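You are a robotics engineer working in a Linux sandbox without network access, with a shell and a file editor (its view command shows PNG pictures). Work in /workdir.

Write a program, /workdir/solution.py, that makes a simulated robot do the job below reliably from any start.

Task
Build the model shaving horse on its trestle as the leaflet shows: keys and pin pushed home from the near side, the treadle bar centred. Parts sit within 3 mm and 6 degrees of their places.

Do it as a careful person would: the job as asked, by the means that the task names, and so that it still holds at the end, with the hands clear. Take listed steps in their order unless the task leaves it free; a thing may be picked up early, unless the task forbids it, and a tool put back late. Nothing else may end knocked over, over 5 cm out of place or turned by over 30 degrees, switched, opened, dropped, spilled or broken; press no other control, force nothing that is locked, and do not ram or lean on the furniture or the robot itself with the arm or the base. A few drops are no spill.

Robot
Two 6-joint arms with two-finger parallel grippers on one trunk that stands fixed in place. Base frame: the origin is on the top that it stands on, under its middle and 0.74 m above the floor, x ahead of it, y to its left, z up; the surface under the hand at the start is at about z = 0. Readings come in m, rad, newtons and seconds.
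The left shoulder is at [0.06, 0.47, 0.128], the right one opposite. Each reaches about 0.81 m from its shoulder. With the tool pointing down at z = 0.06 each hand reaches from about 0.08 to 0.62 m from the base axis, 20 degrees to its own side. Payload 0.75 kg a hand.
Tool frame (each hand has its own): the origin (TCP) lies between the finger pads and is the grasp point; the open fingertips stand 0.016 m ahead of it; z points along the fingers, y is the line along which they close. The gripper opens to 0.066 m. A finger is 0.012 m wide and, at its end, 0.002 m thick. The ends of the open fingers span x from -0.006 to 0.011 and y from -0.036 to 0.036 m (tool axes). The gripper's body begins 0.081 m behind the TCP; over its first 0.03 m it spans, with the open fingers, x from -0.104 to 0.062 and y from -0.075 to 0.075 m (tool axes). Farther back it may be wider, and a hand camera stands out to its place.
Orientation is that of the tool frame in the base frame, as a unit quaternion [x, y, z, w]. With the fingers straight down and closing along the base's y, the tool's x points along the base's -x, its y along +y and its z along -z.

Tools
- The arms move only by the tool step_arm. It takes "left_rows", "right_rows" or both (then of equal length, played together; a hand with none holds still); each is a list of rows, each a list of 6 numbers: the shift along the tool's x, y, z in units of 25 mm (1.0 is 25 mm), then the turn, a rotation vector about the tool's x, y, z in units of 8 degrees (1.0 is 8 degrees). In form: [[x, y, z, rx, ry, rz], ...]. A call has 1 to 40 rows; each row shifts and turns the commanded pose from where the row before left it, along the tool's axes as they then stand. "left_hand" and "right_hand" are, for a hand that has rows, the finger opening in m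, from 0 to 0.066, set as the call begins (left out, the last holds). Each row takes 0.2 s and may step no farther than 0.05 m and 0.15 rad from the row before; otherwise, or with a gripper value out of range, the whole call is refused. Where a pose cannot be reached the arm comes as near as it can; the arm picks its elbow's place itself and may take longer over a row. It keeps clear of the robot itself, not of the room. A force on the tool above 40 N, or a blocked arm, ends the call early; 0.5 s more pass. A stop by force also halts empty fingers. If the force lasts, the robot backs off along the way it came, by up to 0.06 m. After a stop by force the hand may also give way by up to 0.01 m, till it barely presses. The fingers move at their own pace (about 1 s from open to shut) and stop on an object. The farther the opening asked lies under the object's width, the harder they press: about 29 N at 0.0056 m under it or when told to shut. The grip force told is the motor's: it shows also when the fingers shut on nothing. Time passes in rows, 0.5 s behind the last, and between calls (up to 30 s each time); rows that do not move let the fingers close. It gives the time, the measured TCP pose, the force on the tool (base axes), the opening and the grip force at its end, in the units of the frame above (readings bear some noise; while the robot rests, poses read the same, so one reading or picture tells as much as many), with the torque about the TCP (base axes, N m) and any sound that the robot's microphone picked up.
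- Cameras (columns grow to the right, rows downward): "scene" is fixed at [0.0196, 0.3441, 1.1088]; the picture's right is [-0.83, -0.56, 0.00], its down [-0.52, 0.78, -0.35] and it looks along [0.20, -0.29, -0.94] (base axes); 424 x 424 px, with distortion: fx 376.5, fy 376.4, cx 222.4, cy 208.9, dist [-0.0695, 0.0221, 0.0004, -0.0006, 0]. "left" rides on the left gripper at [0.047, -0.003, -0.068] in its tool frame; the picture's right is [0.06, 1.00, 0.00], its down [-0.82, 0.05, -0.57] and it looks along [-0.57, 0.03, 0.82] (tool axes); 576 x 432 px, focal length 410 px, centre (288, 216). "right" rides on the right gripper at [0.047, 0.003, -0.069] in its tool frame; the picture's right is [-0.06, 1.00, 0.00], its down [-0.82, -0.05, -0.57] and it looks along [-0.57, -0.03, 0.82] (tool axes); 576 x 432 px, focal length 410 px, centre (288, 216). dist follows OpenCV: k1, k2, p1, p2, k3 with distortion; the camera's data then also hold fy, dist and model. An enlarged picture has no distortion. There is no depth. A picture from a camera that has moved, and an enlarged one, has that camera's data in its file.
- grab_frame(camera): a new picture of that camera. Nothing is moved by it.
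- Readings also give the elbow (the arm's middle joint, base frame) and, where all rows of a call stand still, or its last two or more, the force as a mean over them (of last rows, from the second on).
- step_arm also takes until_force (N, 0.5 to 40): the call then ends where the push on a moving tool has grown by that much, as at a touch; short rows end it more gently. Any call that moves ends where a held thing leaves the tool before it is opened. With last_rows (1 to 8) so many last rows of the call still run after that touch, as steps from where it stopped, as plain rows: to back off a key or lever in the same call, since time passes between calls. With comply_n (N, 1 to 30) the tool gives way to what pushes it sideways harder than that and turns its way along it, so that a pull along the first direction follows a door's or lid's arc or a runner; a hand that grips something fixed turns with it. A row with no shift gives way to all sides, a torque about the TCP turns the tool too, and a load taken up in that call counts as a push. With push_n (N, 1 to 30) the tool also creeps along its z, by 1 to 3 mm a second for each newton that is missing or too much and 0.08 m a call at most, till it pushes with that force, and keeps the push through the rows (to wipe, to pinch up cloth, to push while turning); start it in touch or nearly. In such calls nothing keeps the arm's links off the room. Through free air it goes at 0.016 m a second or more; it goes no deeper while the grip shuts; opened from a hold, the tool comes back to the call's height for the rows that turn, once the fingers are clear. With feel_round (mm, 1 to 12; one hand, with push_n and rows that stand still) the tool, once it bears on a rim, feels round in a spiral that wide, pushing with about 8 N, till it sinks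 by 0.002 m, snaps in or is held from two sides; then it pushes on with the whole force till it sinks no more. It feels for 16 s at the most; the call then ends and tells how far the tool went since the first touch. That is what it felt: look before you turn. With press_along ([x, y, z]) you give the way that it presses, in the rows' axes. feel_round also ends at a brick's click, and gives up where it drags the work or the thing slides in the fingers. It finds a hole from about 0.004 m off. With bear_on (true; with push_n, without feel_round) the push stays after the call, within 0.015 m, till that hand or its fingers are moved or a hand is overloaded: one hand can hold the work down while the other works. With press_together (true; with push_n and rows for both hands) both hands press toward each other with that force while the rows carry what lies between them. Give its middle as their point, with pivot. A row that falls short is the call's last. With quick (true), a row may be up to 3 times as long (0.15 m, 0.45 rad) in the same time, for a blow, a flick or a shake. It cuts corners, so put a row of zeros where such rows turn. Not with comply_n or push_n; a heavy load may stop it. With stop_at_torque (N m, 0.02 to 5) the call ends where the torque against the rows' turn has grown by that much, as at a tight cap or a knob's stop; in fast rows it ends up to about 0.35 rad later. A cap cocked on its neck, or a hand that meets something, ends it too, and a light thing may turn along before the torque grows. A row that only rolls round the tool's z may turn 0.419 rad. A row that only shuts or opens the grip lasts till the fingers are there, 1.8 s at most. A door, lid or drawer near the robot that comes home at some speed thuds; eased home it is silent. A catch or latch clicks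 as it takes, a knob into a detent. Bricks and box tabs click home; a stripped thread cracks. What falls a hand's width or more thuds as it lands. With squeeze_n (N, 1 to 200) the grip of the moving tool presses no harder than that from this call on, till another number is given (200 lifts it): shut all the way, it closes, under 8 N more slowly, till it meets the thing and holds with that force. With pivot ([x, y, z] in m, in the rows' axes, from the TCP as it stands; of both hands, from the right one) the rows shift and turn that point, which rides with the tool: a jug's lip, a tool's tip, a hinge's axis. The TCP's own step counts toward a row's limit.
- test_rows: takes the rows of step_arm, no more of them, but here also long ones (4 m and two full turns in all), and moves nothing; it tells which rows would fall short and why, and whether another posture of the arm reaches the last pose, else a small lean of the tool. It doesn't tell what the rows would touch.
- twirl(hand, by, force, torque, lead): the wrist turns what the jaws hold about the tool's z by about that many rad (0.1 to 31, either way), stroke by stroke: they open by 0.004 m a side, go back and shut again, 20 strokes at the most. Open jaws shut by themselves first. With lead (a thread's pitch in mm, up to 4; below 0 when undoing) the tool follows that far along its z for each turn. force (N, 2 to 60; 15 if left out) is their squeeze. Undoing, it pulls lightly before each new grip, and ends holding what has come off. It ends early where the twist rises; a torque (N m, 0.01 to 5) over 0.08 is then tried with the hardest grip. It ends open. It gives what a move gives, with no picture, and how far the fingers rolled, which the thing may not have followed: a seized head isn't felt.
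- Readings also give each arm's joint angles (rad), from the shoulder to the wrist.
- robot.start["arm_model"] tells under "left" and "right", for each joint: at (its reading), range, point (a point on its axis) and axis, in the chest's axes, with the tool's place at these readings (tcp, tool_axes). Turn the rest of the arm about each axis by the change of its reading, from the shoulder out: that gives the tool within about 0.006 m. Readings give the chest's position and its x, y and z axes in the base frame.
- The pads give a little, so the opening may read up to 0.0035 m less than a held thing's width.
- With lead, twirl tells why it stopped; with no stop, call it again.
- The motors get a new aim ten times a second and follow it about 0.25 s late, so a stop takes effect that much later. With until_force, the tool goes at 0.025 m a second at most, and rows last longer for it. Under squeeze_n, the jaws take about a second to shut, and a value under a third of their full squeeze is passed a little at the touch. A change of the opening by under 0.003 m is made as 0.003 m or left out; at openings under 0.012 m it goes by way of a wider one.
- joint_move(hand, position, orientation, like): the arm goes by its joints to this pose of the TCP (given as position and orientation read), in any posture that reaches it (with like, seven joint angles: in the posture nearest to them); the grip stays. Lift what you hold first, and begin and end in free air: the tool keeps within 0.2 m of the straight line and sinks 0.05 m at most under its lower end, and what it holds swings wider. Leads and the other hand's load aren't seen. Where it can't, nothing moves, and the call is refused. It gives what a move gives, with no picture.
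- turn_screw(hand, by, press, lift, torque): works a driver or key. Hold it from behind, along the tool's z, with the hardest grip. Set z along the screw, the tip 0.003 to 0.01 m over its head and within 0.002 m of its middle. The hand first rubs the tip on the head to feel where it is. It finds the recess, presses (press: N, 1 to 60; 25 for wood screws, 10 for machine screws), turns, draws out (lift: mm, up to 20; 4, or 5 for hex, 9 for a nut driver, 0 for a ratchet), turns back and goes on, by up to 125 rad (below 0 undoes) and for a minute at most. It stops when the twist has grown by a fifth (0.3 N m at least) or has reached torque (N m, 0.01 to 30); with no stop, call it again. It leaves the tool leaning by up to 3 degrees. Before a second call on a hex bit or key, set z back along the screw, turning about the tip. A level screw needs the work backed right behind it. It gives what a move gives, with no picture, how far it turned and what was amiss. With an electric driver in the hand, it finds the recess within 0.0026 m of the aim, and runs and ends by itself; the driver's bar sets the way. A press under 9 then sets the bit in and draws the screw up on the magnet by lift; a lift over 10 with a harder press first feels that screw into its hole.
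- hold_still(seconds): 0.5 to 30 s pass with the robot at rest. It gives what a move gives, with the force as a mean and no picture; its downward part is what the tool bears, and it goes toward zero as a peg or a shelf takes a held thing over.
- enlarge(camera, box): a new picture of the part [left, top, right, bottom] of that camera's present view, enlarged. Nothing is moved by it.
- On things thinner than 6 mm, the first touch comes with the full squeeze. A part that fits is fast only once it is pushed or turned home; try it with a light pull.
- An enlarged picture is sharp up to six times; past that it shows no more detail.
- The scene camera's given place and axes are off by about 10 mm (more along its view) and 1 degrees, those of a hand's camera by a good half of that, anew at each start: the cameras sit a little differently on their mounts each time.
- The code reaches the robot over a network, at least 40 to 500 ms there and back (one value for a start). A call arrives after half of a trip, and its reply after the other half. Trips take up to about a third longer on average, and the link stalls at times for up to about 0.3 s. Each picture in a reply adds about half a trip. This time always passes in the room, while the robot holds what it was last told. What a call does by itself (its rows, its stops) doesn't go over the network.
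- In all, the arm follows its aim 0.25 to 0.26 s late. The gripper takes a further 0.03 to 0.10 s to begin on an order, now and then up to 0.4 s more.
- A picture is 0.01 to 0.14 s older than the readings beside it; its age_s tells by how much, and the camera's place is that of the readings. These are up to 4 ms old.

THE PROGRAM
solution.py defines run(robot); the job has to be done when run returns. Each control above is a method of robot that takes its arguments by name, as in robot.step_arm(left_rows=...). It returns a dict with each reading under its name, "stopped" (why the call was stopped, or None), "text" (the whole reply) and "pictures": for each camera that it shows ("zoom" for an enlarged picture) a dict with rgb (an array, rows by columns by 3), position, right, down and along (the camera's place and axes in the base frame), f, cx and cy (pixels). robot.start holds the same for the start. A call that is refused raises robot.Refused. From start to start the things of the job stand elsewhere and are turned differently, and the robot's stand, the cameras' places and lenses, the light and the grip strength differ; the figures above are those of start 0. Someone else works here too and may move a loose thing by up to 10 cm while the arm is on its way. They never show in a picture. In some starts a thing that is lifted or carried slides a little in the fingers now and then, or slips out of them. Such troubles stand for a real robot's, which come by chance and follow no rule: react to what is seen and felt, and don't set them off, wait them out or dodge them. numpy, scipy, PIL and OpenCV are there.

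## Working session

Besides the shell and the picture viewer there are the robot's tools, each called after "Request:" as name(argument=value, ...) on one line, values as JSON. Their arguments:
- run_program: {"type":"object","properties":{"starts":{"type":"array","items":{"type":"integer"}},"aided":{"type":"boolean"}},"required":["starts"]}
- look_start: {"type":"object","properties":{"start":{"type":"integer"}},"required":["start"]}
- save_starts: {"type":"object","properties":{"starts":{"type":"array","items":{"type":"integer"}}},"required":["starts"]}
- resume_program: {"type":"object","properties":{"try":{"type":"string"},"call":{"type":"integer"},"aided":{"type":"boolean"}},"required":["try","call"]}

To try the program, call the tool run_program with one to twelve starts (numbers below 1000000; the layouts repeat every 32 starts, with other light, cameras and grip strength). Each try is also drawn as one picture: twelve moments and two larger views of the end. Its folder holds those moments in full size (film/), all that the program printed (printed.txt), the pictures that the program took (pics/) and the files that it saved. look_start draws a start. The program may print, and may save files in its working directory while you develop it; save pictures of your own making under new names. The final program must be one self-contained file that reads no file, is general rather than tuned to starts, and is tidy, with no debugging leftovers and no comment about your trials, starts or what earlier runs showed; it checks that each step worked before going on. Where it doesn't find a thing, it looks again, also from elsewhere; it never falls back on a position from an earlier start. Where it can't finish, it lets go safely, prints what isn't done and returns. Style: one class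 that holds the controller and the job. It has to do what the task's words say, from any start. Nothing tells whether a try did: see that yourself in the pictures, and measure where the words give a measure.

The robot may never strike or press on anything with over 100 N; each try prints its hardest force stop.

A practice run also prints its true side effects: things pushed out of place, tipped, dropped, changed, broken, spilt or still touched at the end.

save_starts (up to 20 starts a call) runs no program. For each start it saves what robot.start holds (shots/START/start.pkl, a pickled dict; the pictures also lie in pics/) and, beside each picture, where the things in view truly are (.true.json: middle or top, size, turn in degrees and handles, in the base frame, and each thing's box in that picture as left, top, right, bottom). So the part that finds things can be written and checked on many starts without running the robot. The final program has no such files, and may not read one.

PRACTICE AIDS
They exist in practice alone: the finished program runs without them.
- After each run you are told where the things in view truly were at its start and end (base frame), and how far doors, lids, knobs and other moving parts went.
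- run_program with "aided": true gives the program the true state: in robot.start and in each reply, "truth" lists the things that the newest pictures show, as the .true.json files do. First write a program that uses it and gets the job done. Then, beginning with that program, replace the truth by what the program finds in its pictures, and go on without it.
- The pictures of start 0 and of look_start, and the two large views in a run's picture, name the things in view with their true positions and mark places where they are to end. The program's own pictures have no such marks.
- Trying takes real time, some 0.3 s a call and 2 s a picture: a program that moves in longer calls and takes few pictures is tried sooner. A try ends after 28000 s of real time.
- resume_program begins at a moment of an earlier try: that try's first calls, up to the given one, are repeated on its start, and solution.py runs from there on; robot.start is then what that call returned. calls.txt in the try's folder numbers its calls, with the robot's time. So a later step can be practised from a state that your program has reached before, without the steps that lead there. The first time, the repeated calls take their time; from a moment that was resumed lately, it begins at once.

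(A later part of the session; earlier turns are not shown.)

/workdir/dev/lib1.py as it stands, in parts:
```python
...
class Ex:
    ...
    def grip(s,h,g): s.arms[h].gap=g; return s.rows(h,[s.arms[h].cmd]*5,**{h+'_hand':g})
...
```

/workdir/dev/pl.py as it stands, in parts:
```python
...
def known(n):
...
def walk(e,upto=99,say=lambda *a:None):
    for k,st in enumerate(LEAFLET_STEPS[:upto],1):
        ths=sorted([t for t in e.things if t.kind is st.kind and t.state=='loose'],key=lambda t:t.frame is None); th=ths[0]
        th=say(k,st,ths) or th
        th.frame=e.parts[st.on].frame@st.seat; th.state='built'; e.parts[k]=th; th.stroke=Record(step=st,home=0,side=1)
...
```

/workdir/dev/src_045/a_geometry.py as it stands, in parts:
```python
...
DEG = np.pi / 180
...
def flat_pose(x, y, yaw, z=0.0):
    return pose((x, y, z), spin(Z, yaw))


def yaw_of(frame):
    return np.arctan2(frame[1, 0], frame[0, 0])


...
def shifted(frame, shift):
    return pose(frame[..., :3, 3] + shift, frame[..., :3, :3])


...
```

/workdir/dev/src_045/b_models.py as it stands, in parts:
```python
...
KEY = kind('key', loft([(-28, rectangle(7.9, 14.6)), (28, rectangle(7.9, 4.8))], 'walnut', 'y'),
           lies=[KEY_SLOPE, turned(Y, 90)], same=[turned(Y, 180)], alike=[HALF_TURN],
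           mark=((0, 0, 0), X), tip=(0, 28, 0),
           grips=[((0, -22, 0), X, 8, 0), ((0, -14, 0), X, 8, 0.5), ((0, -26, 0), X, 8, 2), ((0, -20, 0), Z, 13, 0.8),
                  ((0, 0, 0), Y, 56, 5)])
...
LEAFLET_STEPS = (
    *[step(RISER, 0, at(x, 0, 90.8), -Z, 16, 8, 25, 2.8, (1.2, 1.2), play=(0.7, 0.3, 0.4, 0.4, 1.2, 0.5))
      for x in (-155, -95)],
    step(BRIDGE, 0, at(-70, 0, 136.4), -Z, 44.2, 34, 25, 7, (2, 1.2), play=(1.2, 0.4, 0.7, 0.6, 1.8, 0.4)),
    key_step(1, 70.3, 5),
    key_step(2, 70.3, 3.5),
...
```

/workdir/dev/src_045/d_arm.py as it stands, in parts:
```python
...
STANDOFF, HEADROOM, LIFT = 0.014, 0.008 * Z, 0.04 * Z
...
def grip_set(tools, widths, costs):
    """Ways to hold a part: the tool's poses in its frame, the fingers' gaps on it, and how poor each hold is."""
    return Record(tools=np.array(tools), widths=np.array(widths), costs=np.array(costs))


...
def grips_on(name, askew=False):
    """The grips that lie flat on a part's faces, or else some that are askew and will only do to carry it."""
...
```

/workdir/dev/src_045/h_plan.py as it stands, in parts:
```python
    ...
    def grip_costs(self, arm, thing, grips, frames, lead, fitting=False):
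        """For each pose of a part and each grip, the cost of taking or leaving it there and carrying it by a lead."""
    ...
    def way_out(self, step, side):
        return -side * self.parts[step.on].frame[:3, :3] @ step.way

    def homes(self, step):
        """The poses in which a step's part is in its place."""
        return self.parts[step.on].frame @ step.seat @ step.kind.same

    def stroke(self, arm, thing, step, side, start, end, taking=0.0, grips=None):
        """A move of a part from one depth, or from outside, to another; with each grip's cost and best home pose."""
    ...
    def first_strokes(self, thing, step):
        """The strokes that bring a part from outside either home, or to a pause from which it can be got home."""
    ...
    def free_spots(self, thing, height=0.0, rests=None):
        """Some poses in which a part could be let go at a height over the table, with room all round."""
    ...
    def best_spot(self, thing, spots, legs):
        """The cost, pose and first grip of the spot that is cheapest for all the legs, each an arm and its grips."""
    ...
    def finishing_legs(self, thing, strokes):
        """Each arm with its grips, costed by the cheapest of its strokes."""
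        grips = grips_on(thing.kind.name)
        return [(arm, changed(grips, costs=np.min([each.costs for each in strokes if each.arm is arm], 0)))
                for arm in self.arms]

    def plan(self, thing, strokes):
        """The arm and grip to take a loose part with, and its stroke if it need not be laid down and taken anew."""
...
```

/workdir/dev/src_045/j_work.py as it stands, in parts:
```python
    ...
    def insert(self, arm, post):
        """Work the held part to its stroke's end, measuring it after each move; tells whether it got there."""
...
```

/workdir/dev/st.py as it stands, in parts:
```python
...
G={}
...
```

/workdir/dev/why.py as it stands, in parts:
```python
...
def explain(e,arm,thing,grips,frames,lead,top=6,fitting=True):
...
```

View /tmp/m.png

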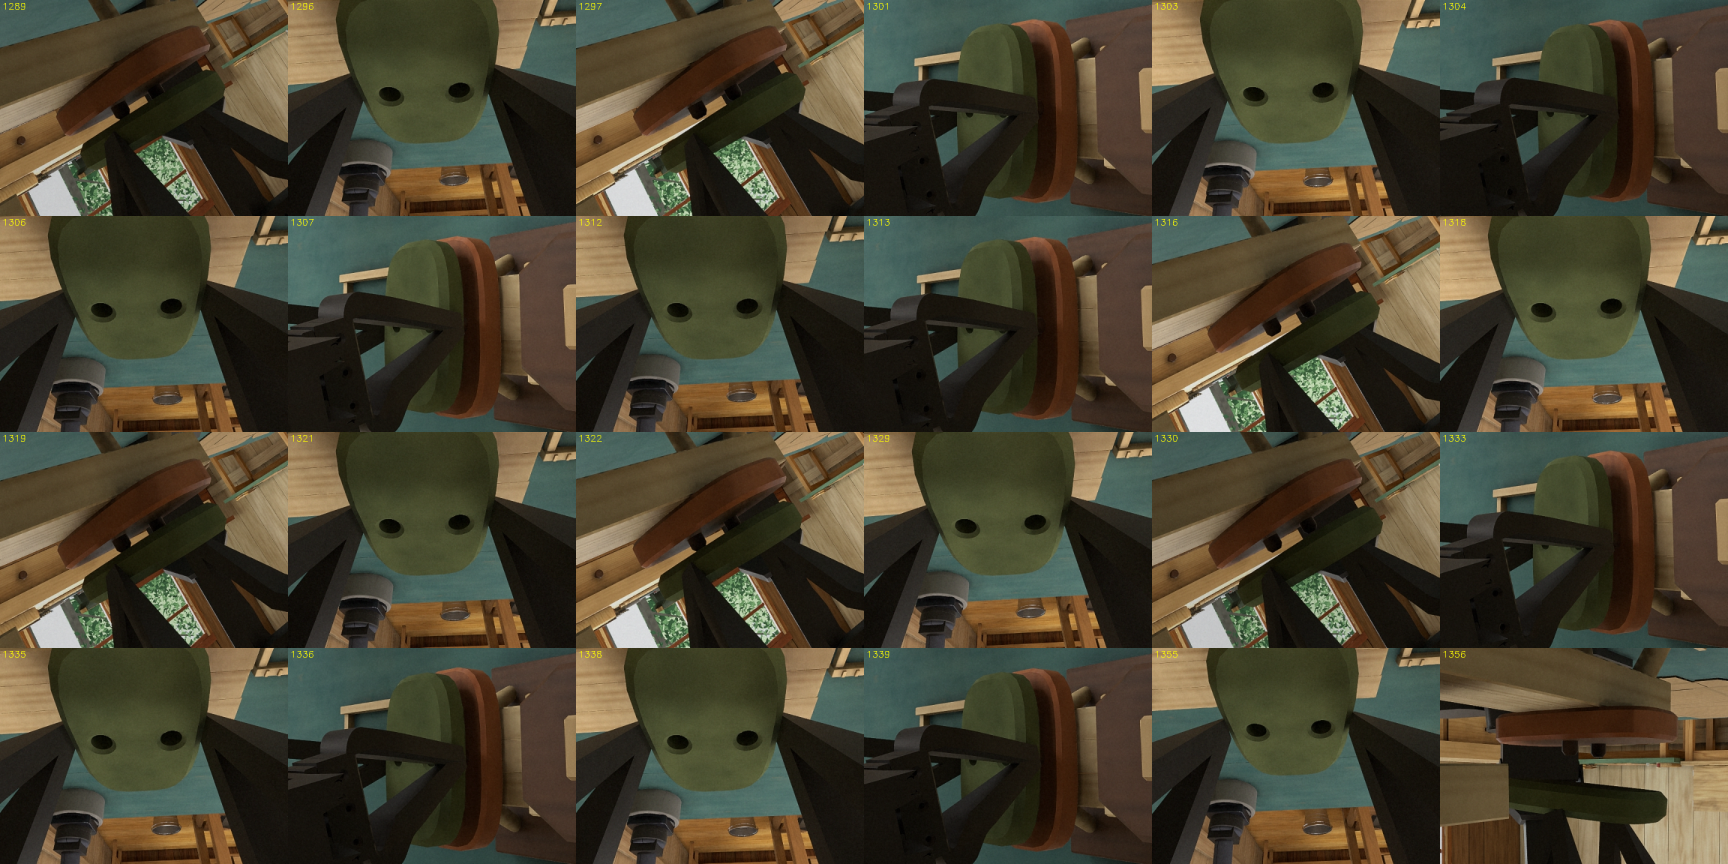

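```bash
cd /workdir && L=$(awk '$1>1100 && $1<1266 && ($4=="grab_frame"||$4=="enlarge"){print $1}' runs/045_start335877/calls.txt | tail -24); ./pic 045_start335877 6 $L >/dev/null; python3 -c "
import cv2; i=cv2.imread('/tmp/m.png'); cv2.imwrite('/tmp/m.png',cv2.resize(i,None,fx=.6,fy=.6,interpolation=cv2.INTER_AREA))"
```

```text
(no output)
```

View /tmp/m.png

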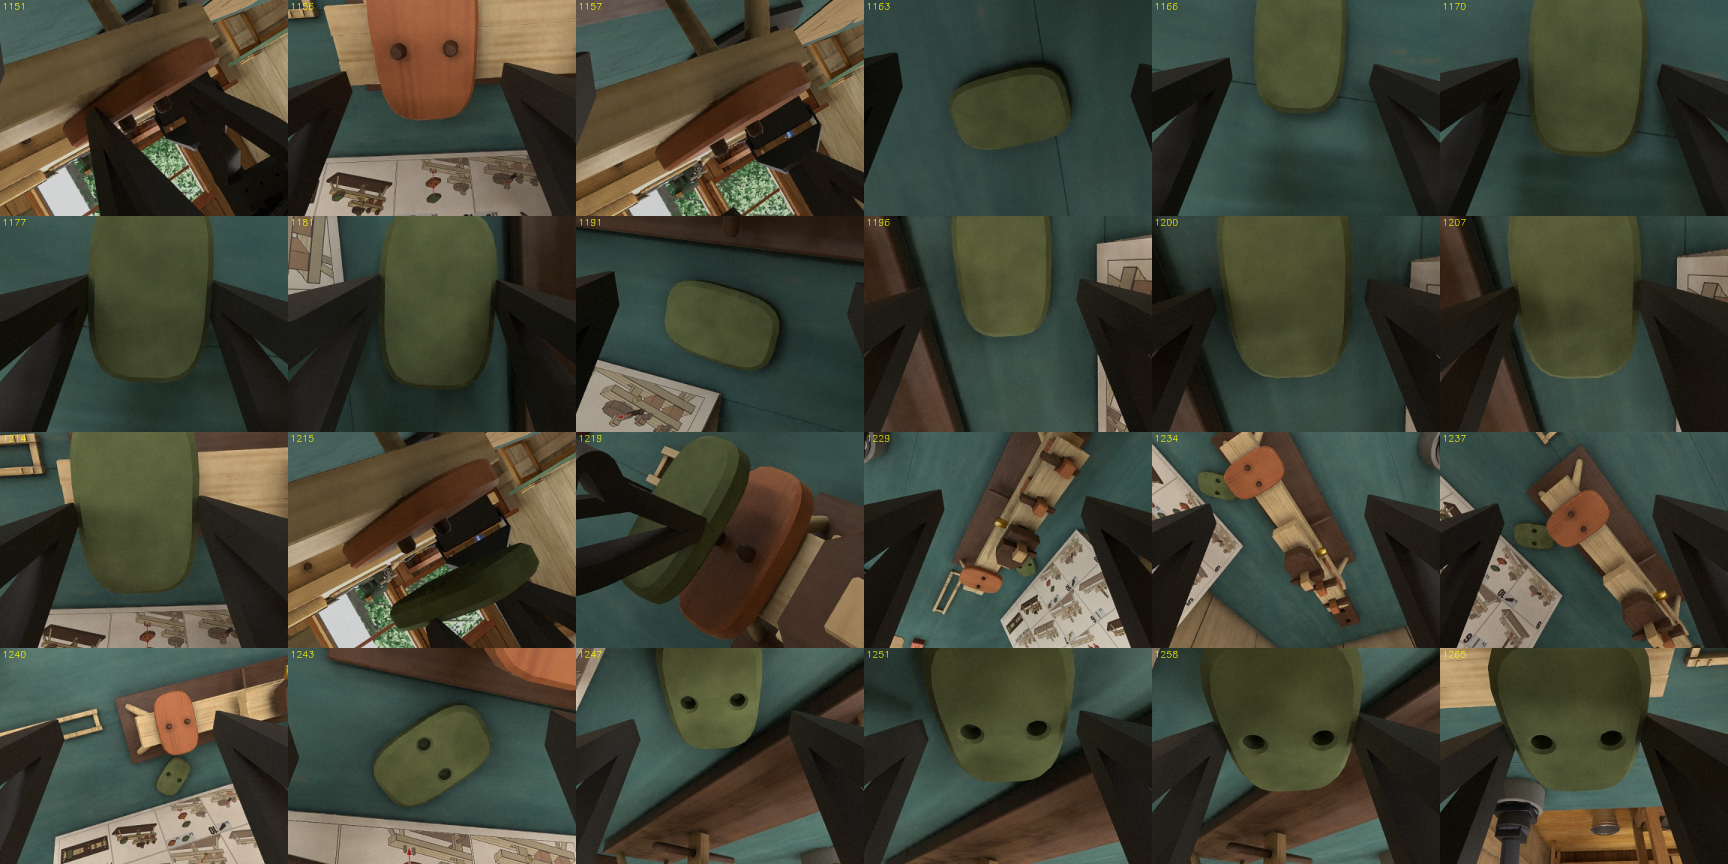

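```bash
cd /workdir && sed -n '1200,1230p' runs/045_start335877/calls.txt | awk '{printf "%s:%.1f:%s ",$1,$2,substr($4,1,5)}'; ./pic 045_start335877 3 1177 1200 1207 1214 1215 1219 >/dev/null
```

```text
1200:2597.7:grab_ 1201:2599.5:step_ 1202:2601.8:step_ 1203:2602.7:step_ 1204:2606.0:step_ 1205:2607.3:step_ 1206:2609.9:step_ 1207:2610.1:grab_ 1208:2611.3:joint 1209:2619.2:step_ 1210:2622.9:joint 1211:2630.0:step_ 1212:2630.9:joint 1213:2634.7:step_ 1214:2634.8:grab_ 1215:2635.1:enlar 1216:2636.3:joint 1217:2641.2:step_ 1218:2645.9:step_ 1219:2646.0:enlar 1220:2649.3:joint 1221:2653.9:step_ 1222:2656.9:joint 1223:2659.3:step_ 1224:2662.7:step_ 1225:2663.6:joint 1226:2667.8:step_ 1227:2668.9:joint 1228:2672.8:step_ 1229:2673.0:grab_ 1230:2673.9:joint 
```

View /tmp/m.png

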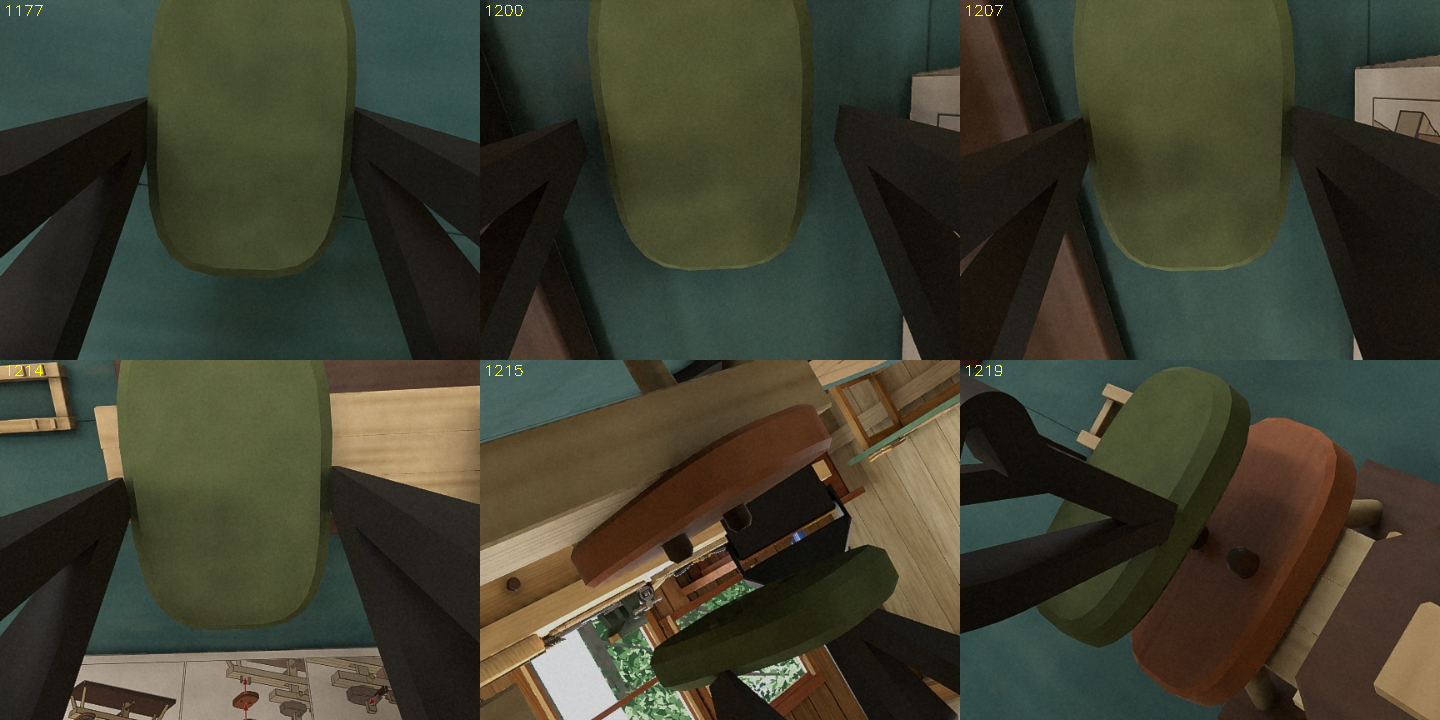

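Request:
run_program(starts=[930338,410655])

```text
start 930338: the program ran to its end; ended at 2595 s after 1238 calls; force stops 0; side effects: none; picture: runs/046_start930338/film.png
truly, at the start (base frame, m): model trestle middle [0.367, 0.035, 0.064], turned -90.0 degrees; cherry riser middle [0.55, 0.147, 0.045], turned -36.0 degrees; cherry riser middle [0.403, 0.314, 0.045], turned 166.0 degrees; slotted bridge middle [0.285, 0.381, 0.01], turned -62.0 degrees; maple lever middle [0.482, 0.32, 0.105], turned -81.0 degrees; walnut horse head middle [0.461, -0.232, 0.011], turned -105.0 degrees; brass pivot pin middle [0.344, -0.215, 0.016], turned -89.0 degrees; walnut treadle bar middle [0.348, -0.257, 0.016], turned -89.0 degrees; tapered walnut key middle [0.156, -0.291, 0.005], turned -89.0 degrees; tapered walnut key middle [0.438, -0.419, 0.005], turned -27.0 degrees; tapered walnut key middle [0.267, -0.422, 0.005], turned 145.0 degrees; cherry seat board middle [0.44, -0.337, 0.007], turned 100.0 degrees; green leather seat pad middle [0.182, 0.106, 0.008], turned -140.0 degrees; pin rest middle [0.348, -0.299, 0.007], turned -89.0 degrees; leaflet middle [0.635, -0.128, 0.133], turned -89.0 degrees; slotted block middle [0.473, 0.379, 0.012], turned -81.0 degrees
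truly, at the end (base frame, m): model trestle middle [0.367, 0.035, 0.064], turned -90.0 degrees; cherry riser middle [0.367, 0.19, 0.136], turned -90.0 degrees; cherry riser middle [0.367, 0.13, 0.136], turned -90.0 degrees; slotted bridge middle [0.367, 0.105, 0.147], turned -90.0 degrees; maple lever middle [0.367, 0.07, 0.116], turned -90.0 degrees; walnut horse head middle [0.367, 0.057, 0.178], turned -90.0 degrees; brass pivot pin middle [0.363, 0.07, 0.146], turned -90.0 degrees; walnut treadle bar middle [0.369, 0.071, 0.044], turned 91.0 degrees; tapered walnut key middle [0.367, 0.07, 0.194], turned -90.0 degrees; tapered walnut key middle [0.368, 0.19, 0.162], turned -90.0 degrees; tapered walnut key middle [0.368, 0.13, 0.162], turned -90.0 degrees; cherry seat board middle [0.367, -0.094, 0.114], turned 90.0 degrees; green leather seat pad middle [0.367, -0.094, 0.129], turned 90.0 degrees; pin rest middle [0.348, -0.3, 0.007], turned -89.0 degrees; slotted block middle [0.473, 0.379, 0.012], turned -81.0 degrees; paint carton middle [0.319, -0.655, 0.01], turned -86.0 degrees
truly, parts that move: tan card box inner wall turns from 90 (shut) to 0 (open) degrees: -0 at the start, -0 to -0 on the way, -0 at the end; tan card box left front ear turns from 90 (shut) to 0 (open) degrees: -0 at the start, -0 to -0 on the way, -0 at the end; tan card box wall top turns from 90 (shut) to 0 (open) degrees: -0 at the start, -0 to -0 on the way, -0 at the end; tan card box front wall turns from 90 (shut) to 0 (open) degrees: -0 at the start, -0 to -0 on the way, -0 at the end
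The shaving horse is built.

start 410655: the program ran to its end; ended at 2901 s after 1291 calls; force stops 0; side effects: none; picture: runs/046_start410655/film.png
truly, at the start (base frame, m): model trestle middle [0.421, 0.037, 0.064], turned 79.0 degrees; cherry riser middle [0.219, 0.333, 0.045], turned 49.0 degrees; cherry riser middle [0.573, 0.27, 0.045], turned 39.0 degrees; slotted bridge middle [0.328, 0.41, 0.01], turned -82.0 degrees; maple lever middle [0.439, 0.304, 0.105], turned -83.0 degrees; walnut horse head middle [0.397, -0.26, 0.011], turned -159.0 degrees; brass pivot pin middle [0.197, -0.106, 0.016], turned -88.0 degrees; walnut treadle bar middle [0.202, -0.148, 0.016], turned -88.0 degrees; tapered walnut key middle [0.203, -0.19, 0.017], turned -88.0 degrees; tapered walnut key middle [0.334, -0.397, 0.005], turned 126.0 degrees; tapered walnut key middle [0.452, -0.467, 0.005], turned 61.0 degrees; cherry seat board middle [0.438, -0.356, 0.007], turned -89.0 degrees; green leather seat pad middle [0.261, 0.039, 0.008], turned 8.0 degrees; pin rest middle [0.203, -0.19, 0.007], turned -88.0 degrees; slotted block middle [0.432, 0.364, 0.012], turned -83.0 degrees; leaflet middle [0.647, -0.175, 0.133], turned -90.0 degrees
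truly, at the end (base frame, m): model trestle middle [0.421, 0.037, 0.064], turned 79.0 degrees; cherry riser middle [0.402, -0.055, 0.136], turned 78.0 degrees; cherry riser middle [0.39, -0.114, 0.136], turned 79.0 degrees; slotted bridge middle [0.407, -0.03, 0.147], turned 79.0 degrees; maple lever middle [0.414, 0.005, 0.116], turned 79.0 degrees; walnut horse head middle [0.416, 0.016, 0.179], turned 78.0 degrees; walnut treadle bar middle [0.414, 0.007, 0.044], turned 79.0 degrees; tapered walnut key middle [0.402, -0.055, 0.162], turned 77.0 degrees; tapered walnut key middle [0.457, -0.453, 0.005], turned 83.0 degrees; tapered walnut key middle [0.394, -0.114, 0.163], turned 79.0 degrees; cherry seat board middle [0.438, -0.356, 0.007], turned -89.0 degrees; green leather seat pad middle [0.261, 0.039, 0.008], turned 8.0 degrees; slotted block middle [0.432, 0.364, 0.012], turned -83.0 degrees; pin rest middle [0.204, -0.19, 0.007], turned -88.0 degrees; paint carton middle [0.319, -0.655, 0.01], turned -86.0 degrees; leaflet middle [0.647, -0.175, 0.133], turned -90.0 degrees
truly, parts that move: tan card box inner wall turns from 90 (shut) to 0 (open) degrees: -0 at the start, -0 to -0 on the way, -0 at the end; tan card box left front ear turns from 90 (shut) to 0 (open) degrees: -0 at the start, -0 to -0 on the way, -0 at the end
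Not in place: key, seat, pad.
```

```bash
cd /workdir; cat > tail_pics <<'EOF'
#!/bin/bash
# tail_pics RUN from to n [scale]: n evenly chosen pictures between two calls
d=$(ls -d runs/$1* | head -1)
L=$(awk -v a=$2 -v b=$3 '$1>=a && $1<=b && ($4=="grab_frame"||$4=="enlarge"){print $1}' $d/calls.txt | python3 -c "
import sys; v=sys.stdin.read().split(); n=min($4,len(v)); print(' '.join(v[round(i*(len(v)-1)/max(n-1,1))] for i in range(n)))")
./pic $1 6 $L >/dev/null; python3 -c "
import cv2; i=cv2.imread('/tmp/m.png'); cv2.imwrite('/tmp/m.png',cv2.resize(i,None,fx=${5:-.6},fy=${5:-.6},interpolation=cv2.INTER_AREA))"
EOF
chmod +x tail_pics; ./tail_pics 046_start410655 860 1291 30
```

```text
(no output)
```

View /tmp/m.png

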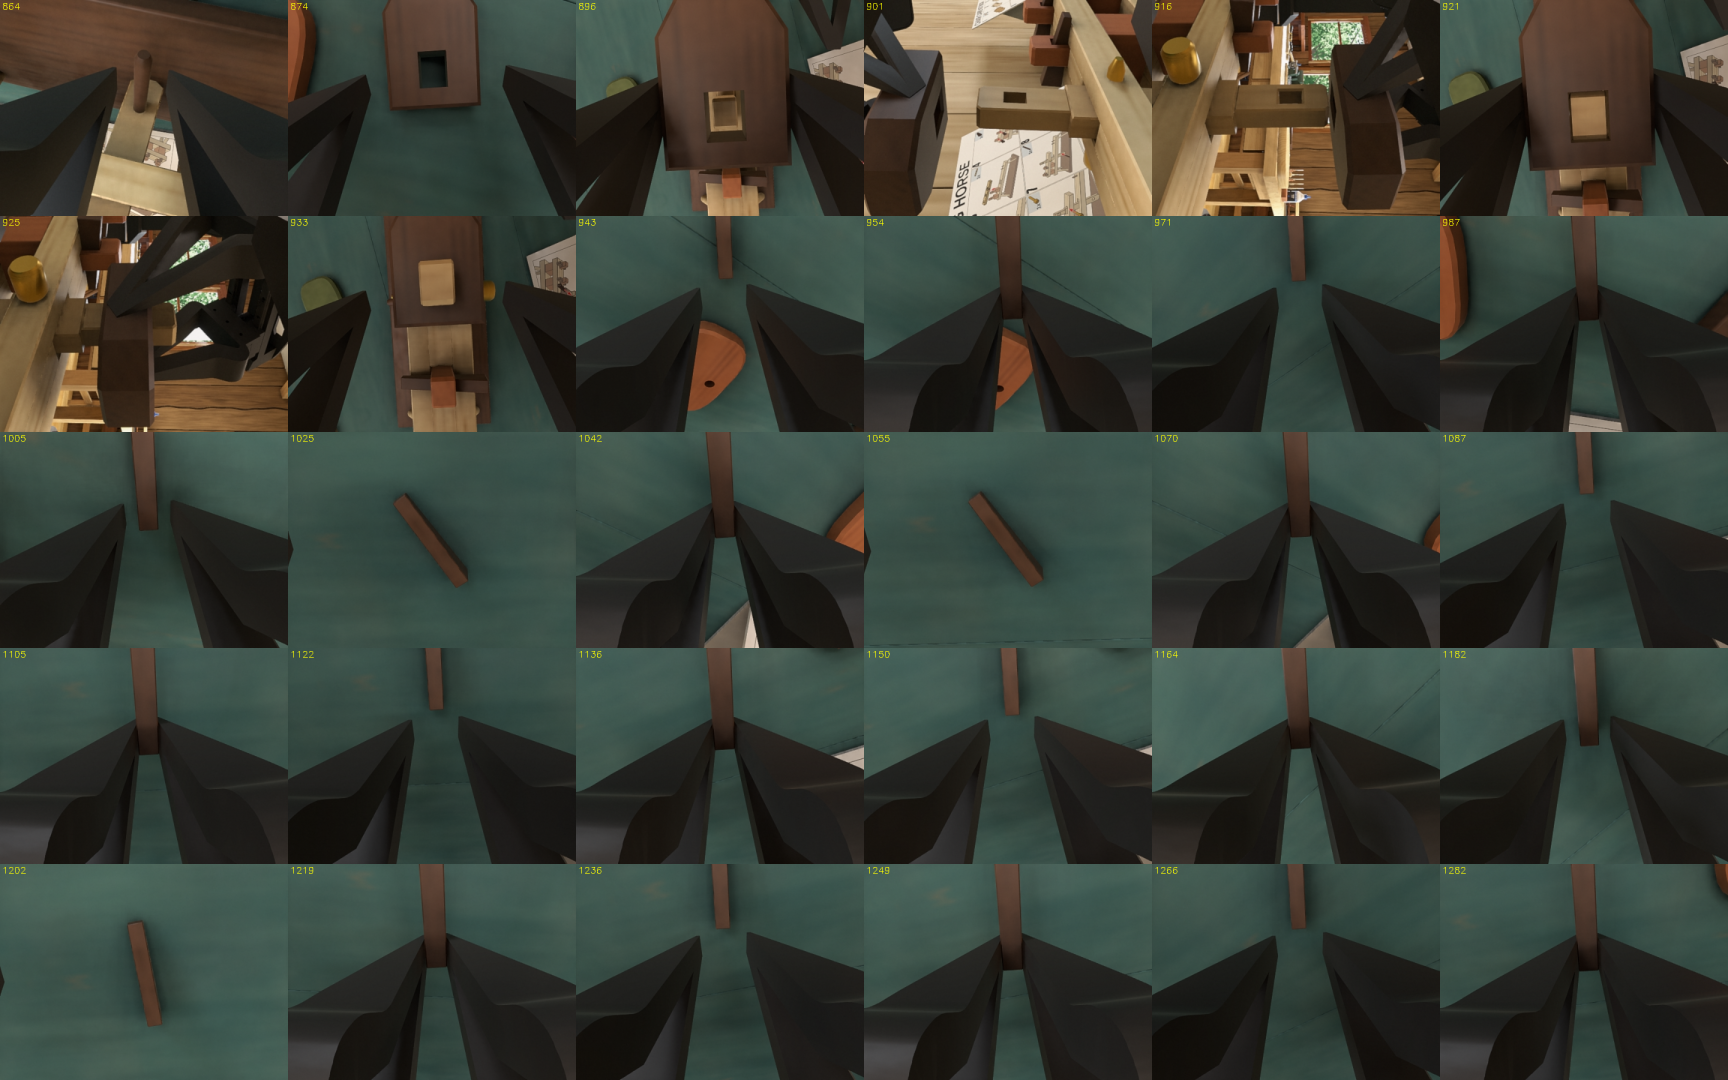

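```bash
cd /workdir && cat dev/why.py; OMP_NUM_THREADS=1 timeout 300 python3 dev/pl.py 31 26; cat > /tmp/q.py <<'EOF'
import sys; sys.path.insert(0,'/workdir/dev')
from pl import *
e=known(31); walk(e,9); st=LEAFLET_STEPS[9]
th=[t for t in e.things if t.kind is KEY and t.state=='loose'][0]
print(e.walls, th.frame[:3,3])
for dx in (0,-0.005,-0.01,-0.015):
    L=e.things[1]; f0=L.frame; L.frame=shifted(f0,dx*X)
    fin=e.first_strokes(th,st)
    print(dx,[(s.arm.name[0],round(s.end*1000),round(s.costs.min(),1),int(np.isfinite(s.costs).sum())) for s in fin])
    p=e.plan(th,fin); print(p.cost,p.arm.name,p.stroke and p.stroke.end)
    L.frame=f0
EOF
OMP_NUM_THREADS=1 timeout 300 python3 /tmp/q.py
```

```text
"""why.py run n step: what limits the strokes of a step."""
from st import *
def explain(e,arm,thing,grips,frames,lead,top=6,fitting=True):
    tools=frames[:,None]@grips.tools; W=np.broadcast_to(grips.widths,tools.shape[:2]).ravel(); gi=np.broadcast_to(np.arange(len(grips.tools)),tools.shape[:2]).ravel()
    tools=tools.reshape(-1,4,4); boxes=e.obstacles([thing],fitting)
    st=np.stack([tools,tools@thing.kind.retreat,shifted(tools,lead),shifted(tools,lead/2)])
    q=joints_for(arm.chain,st); jr=joint_room(q).min(0); wr=np.nan_to_num(wrist_radius(q)).min(0)
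    sm=np.abs(q-q[0]).max((0,-1))<0.9
    ok=np.flatnonzero((jr>-0.15)&(tools[:,2,2]<0.3)); out=[]
    for i in ok:
        rs=[]
        for stage,shut in ((0,False),(1,False),(0,True),(2,True),(3,True)):
            balls=np.r_[HAND_BALLS,finger_balls(W[i] if shut else opening_for(W[i]))]
            r=free_room(arm.chain,q[stage][i],balls,boxes); rs.append((r[:BODY_BALLS].min(),r[BODY_BALLS:].min(),r[:BODY_BALLS].argmin()))
        rs=np.array(rs); m=min(rs[:,0].min()-.0015,rs[:,1].min(),(jr[i]-.012)/10,(wr[i]-.11))
        out.append((m,i,rs))
    out.sort(key=lambda x:-x[0])
    print(arm.name,len(ok),'reachable')
    for m,i,rs in out[:top]:
        print(f' m{m*1000:.1f} at{grips.tools[gi[i]][:3,3]*1000} z{tools[i,:3,2]} w{W[i]*1000:.0f} jr{jr[i]:.3f} q{q[0,i]} sm{int(sm[i])} body{rs[:,0]*1000} ({int(rs[rs[:,0].argmin(),2])}) fing{rs[:,1]*1000}')
if __name__=='__main__':
    np.set_printoptions(precision=1)
    e=state(sys.argv[1],int(sys.argv[2])); step=LEAFLET_STEPS[int(sys.argv[3])-1]
    th=[t for t in e.things if t.kind is step.kind and t.state!='built'][0]
    print('walls',e.walls*100,'trestle',e.trestle.frame[:2,3]*100,'leaflet',e.things[1].frame[:2,3]*100,yaw_of(e.things[1].frame)/DEG)
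    for end in (0,step.ends[-1]):
      for arm in e.arms:
        out=e.way_out(step,1); print('end',end,end=' ')
        explain(e,arm,th,grips_on(th.kind.name),shifted(e.homes(step),out*end),out*(step.gate+STANDOFF-end)+HEADROOM,3)
31  35s
26 **pause10key:r6 36sTraceback (most recent call last):
  File "/tmp/q.py", line 5, in <module>
    print(e.walls, th.frame[:3,3])
                   ~~~~~~~~^^^^^^
TypeError: 'NoneType' object is not subscriptable
```

```bash
cd /workdir && cat > /tmp/q.py <<'EOF'
import sys; sys.path.insert(0,'/workdir/dev')
from pl import *
from why import explain
np.set_printoptions(precision=2,suppress=True)
e=known(31); walk(e,9); st=LEAFLET_STEPS[9]
th=[t for t in e.things if t.kind is KEY and t.state=='loose'][0]
th.frame=flat_pose(0.457,-0.453,83*DEG)@KEY.rests[0]
print(e.walls, e.things[1].frame[:3,3],e.trestle.frame[:3,3])
for dx in (0,-0.004,-0.008,-0.012):
    L=e.things[1]; f0=L.frame; L.frame=shifted(f0,dx*X)
    fin=e.first_strokes(th,st)
    print(dx,[(s.arm.name[0],round(s.end*1000),float(round(s.costs.min(),1)),int(np.isfinite(s.costs).sum())) for s in fin])
    p=e.plan(th,fin); print(p.cost,p.arm.name,p.stroke and p.stroke.end, p.grip.tools[0][:3,3]*1000,p.grip.tools[0][:3,2])
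    L.frame=f0
for arm in e.arms:
    out=e.way_out(st,1); explain(e,arm,th,grips_on('key'),e.homes(st),out*(st.gate+STANDOFF)+HEADROOM,4)
EOF
OMP_NUM_THREADS=1 timeout 300 python3 /tmp/q.py; sed -n '934,1003p' runs/046_start410655/calls.txt | awk '{printf "%s:%.0f:%s ",$1,$2,substr($4,1,5)}'
```

```text
[0.76 0.62] [ 0.65 -0.17  0.  ] [ 0.42  0.04 -0.  ]
0 [('l', 0, inf, 0), ('r', 0, inf, 0), ('l', 9, inf, 0), ('r', 9, inf, 0), ('l', 15, 8.6, 10), ('r', 15, 9.2, 14)]
16.221090396448197 right None [  0.   -23.7   12.89] [ 0.    0.13 -0.99]
-0.004 [('l', 0, inf, 0), ('r', 0, inf, 0), ('l', 9, inf, 0), ('r', 9, inf, 0), ('l', 15, 8.6, 10), ('r', 15, 9.3, 12)]
16.423779781833392 right None [  0.   -26.97  12.01] [ 0.    0.38 -0.92]
-0.008 [('l', 0, inf, 0), ('r', 0, inf, 0), ('l', 9, inf, 0), ('r', 9, inf, 0), ('l', 15, 8.6, 10), ('r', 15, 9.4, 10)]
16.24819974099608 right None [  0.   -23.7   12.89] [ 0.    0.13 -0.99]
-0.012 [('l', 0, inf, 0), ('r', 0, inf, 0), ('l', 9, inf, 0), ('r', 9, inf, 0), ('l', 15, 8.6, 10), ('r', 15, 10.2, 10)]
16.212253424339263 right None [  0.   -26.97  12.01] [ 0.    0.38 -0.92]
left 562 reachable
 m-3.2 at[  0.   -20.75  -9.09] z[ 0.56 -0.11 -0.82] w8 jr0.005 q[ 1.05  0.59  0.9  -0.47  1.25 -2.23] sm1 body[33.98 34.34 33.98 31.94 33.29] (0) fing[-0.38  8.57 -3.25 25.77 11.05]
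 m-3.2 at[  0.   -20.75   9.09] z[ 0.56 -0.11 -0.82] w8 jr0.005 q[ 1.05  0.59  0.9  -0.47  1.25 -2.23] sm1 body[33.98 34.34 33.98 31.94 33.29] (0) fing[-0.38  8.57 -3.25 25.77 11.05]
 m-3.5 at[  0.   -19.61   8.33] z[ 0.66 -0.13 -0.74] w8 jr0.200 q[ 1.07  0.54  1.04 -0.62  1.12  1.03] sm1 body[34.31 34.72 34.31 15.48 32.36] (20) fing[ 0.13  5.38 -3.45 17.84  5.69]
 m-3.5 at[  0.   -19.61   8.33] z[ 0.66 -0.13 -0.74] w8 jr0.192 q[ 1.08  0.53  1.07 -0.63  1.11 -2.09] sm1 body[34.39 34.79 34.39 33.26 33.48] (0) fing[ 0.13  5.38 -3.45 17.84  5.69]
right 528 reachable
 m-3.4 at[-4.97  0.   12.01] z[ 0.15  0.36 -0.92] w56 jr0.138 q[0.89 0.56 0.88 0.11 1.31 2.63] sm1 body[34.17 34.44 34.17 32.89 33.68] (0) fing[ 8.96 28.74  4.43  4.05 -3.4 ]
 m-3.4 at[-4.97  0.   12.01] z[ 0.15  0.36 -0.92] w56 jr0.002 q[ 0.89  0.59  0.82  0.11  1.34 -0.51] sm1 body[33.97 34.25 33.97 32.32 33.41] (0) fing[ 8.96 28.74  4.43  4.05 -3.4 ]
 m-3.4 at[  4.97   0.   -12.01] z[ 0.15  0.36 -0.92] w56 jr0.002 q[ 0.89  0.59  0.82  0.11  1.34 -0.51] sm1 body[33.97 34.25 33.97 32.32 33.41] (0) fing[ 8.96 28.74  4.43  4.05 -3.4 ]
 m-3.4 at[  4.97   0.   -12.01] z[ 0.15  0.36 -0.92] w56 jr0.138 q[0.89 0.56 0.88 0.11 1.31 2.63] sm1 body[34.17 34.44 34.17 32.89 33.68] (0) fing[ 8.96 28.74  4.43  4.05 -3.4 ]
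934:2172:enlar 935:2175:joint 936:2184:step_ 937:2185:joint 938:2194:step_ 939:2194:enlar 940:2198:step_ 941:2199:joint 942:2201:step_ 943:2202:grab_ 944:2204:step_ 945:2206:step_ 946:2209:step_ 947:2209:grab_ 948:2211:step_ 949:2214:step_ 950:2215:step_ 951:2218:step_ 952:2220:step_ 953:2222:step_ 954:2223:grab_ 955:2224:joint 956:2232:step_ 957:2232:grab_ 958:2235:step_ 959:2238:step_ 960:2240:step_ 961:2241:step_ 962:2244:step_ 963:2245:step_ 964:2248:step_ 965:2250:joint 966:2253:step_ 967:2254:enlar 968:2258:step_ 969:2258:joint 970:2262:step_ 971:2262:grab_ 972:2265:step_ 973:2267:step_ 974:2269:step_ 975:2270:grab_ 976:2272:step_ 977:2274:step_ 978:2276:step_ 979:2278:step_ 980:2279:step_ 981:2283:step_ 982:2284:step_ 983:2287:step_ 984:2287:grab_ 985:2289:joint 986:2295:step_ 987:2296:grab_ 988:2298:step_ 989:2301:step_ 990:2303:step_ 991:2304:step_ 992:2307:step_ 993:2308:step_ 994:2310:step_ 995:2312:joint 996:2315:step_ 997:2315:enlar 998:2319:step_ 999:2320:joint 1000:2323:step_ 1001:2323:grab_ 1002:2326:step_ 1003:2328:step_ 
```

```bash
cd /workdir && cat > /tmp/q.py <<'EOF'
import sys; sys.path.insert(0,'/workdir/dev')
from pl import *
np.set_printoptions(precision=2,suppress=True)
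e=known(31); walk(e,9); st=LEAFLET_STEPS[9]
th=[t for t in e.things if t.kind is KEY and t.state=='loose'][0]
th.frame=flat_pose(0.452,-0.467,61*DEG)@KEY.rests[0]
fin=e.first_strokes(th,st); G=grips_on('key')
for s in fin:
    for i in np.argsort(s.costs)[:6]:
        if np.isfinite(s.costs[i]): print(s.arm.name,s.end,s.costs[i].round(1),G.tools[i][:3,3]*1000,G.tools[i][:3,2],G.widths[i])
for it in range(4):
    p=e.plan(th,fin); print('plan',p.cost,p.arm.name,p.stroke and p.stroke.end, p.grip.tools[0][:3,3]*1000,p.grip.tools[0][:3,2],p.grip.widths)
    if p.stroke: break
    held=(p.arm,grip_set(p.grip.tools,p.grip.widths,[0.0])); spots=e.free_spots(th)
    rs=[e.best_spot(th,spots,[held,leg]) for leg in e.finishing_legs(th,fin)]
    print([r[0] for r in rs]); c,spot,_=min(rs,key=lambda r:r[0]); th.frame=spot; print(spot[:3,3],yaw_of(spot)/DEG,spot[2,:3])
    for a in e.arms:
        t=e.grip_costs(a,th,G,th.frame[None],LIFT)[0]; print(a.name,[float((t+s.costs).min().round(1)) for s in fin if s.arm is a])
EOF
OMP_NUM_THREADS=1 timeout 300 python3 /tmp/q.py
```

```text
left 0.015 8.6 [  0.   -18.5    6.06] [ 0.   -0.5  -0.87] 0.008
left 0.015 8.6 [  0.   -18.5   -6.06] [ 0.   -0.5   0.87] 0.008
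left 0.015 10.8 [  0.   -19.61   8.33] [ 0.   -0.61 -0.79] 0.008
left 0.015 10.8 [  0.   -19.61  -8.33] [ 0.   -0.61  0.79] 0.008
left 0.015 11.1 [  0.   -19.61   8.33] [ 0.   -0.61 -0.79] 0.008
left 0.015 11.1 [  0.   -19.61  -8.33] [ 0.   -0.61  0.79] 0.008
right 0.015 9.2 [  9.09 -25.25   0.  ] [-0.87  0.5   0.  ] 0.013000000000000001
right 0.015 9.2 [ -9.09 -25.25   0.  ] [0.87 0.5  0.  ] 0.013000000000000001
right 0.015 9.5 [ 11.26 -26.5    0.  ] [-0.87  0.5   0.  ] 0.013000000000000001
right 0.015 9.5 [-11.26 -26.5    0.  ] [0.87 0.5  0.  ] 0.013000000000000001
right 0.015 10.1 [  9.7  -24.02   0.  ] [-0.92  0.38  0.  ] 0.013000000000000001
right 0.015 10.1 [ -9.7  -24.02   0.  ] [0.92 0.38 0.  ] 0.013000000000000001
plan 16.218985221330133 right None [  0.   -23.7   12.89] [ 0.    0.13 -0.99] [0.01]
[np.float64(13.08878619267984), inf]
[ 0.28 -0.04  0.  ] -4.547111603550884 [ 0.   -0.09  1.  ]
left [inf, inf, 12.5]
right [inf, inf, inf]
plan 12.465659561550414 left 0.015 [  0.   -19.61   8.33] [ 0.   -0.61 -0.79] [0.01]
```

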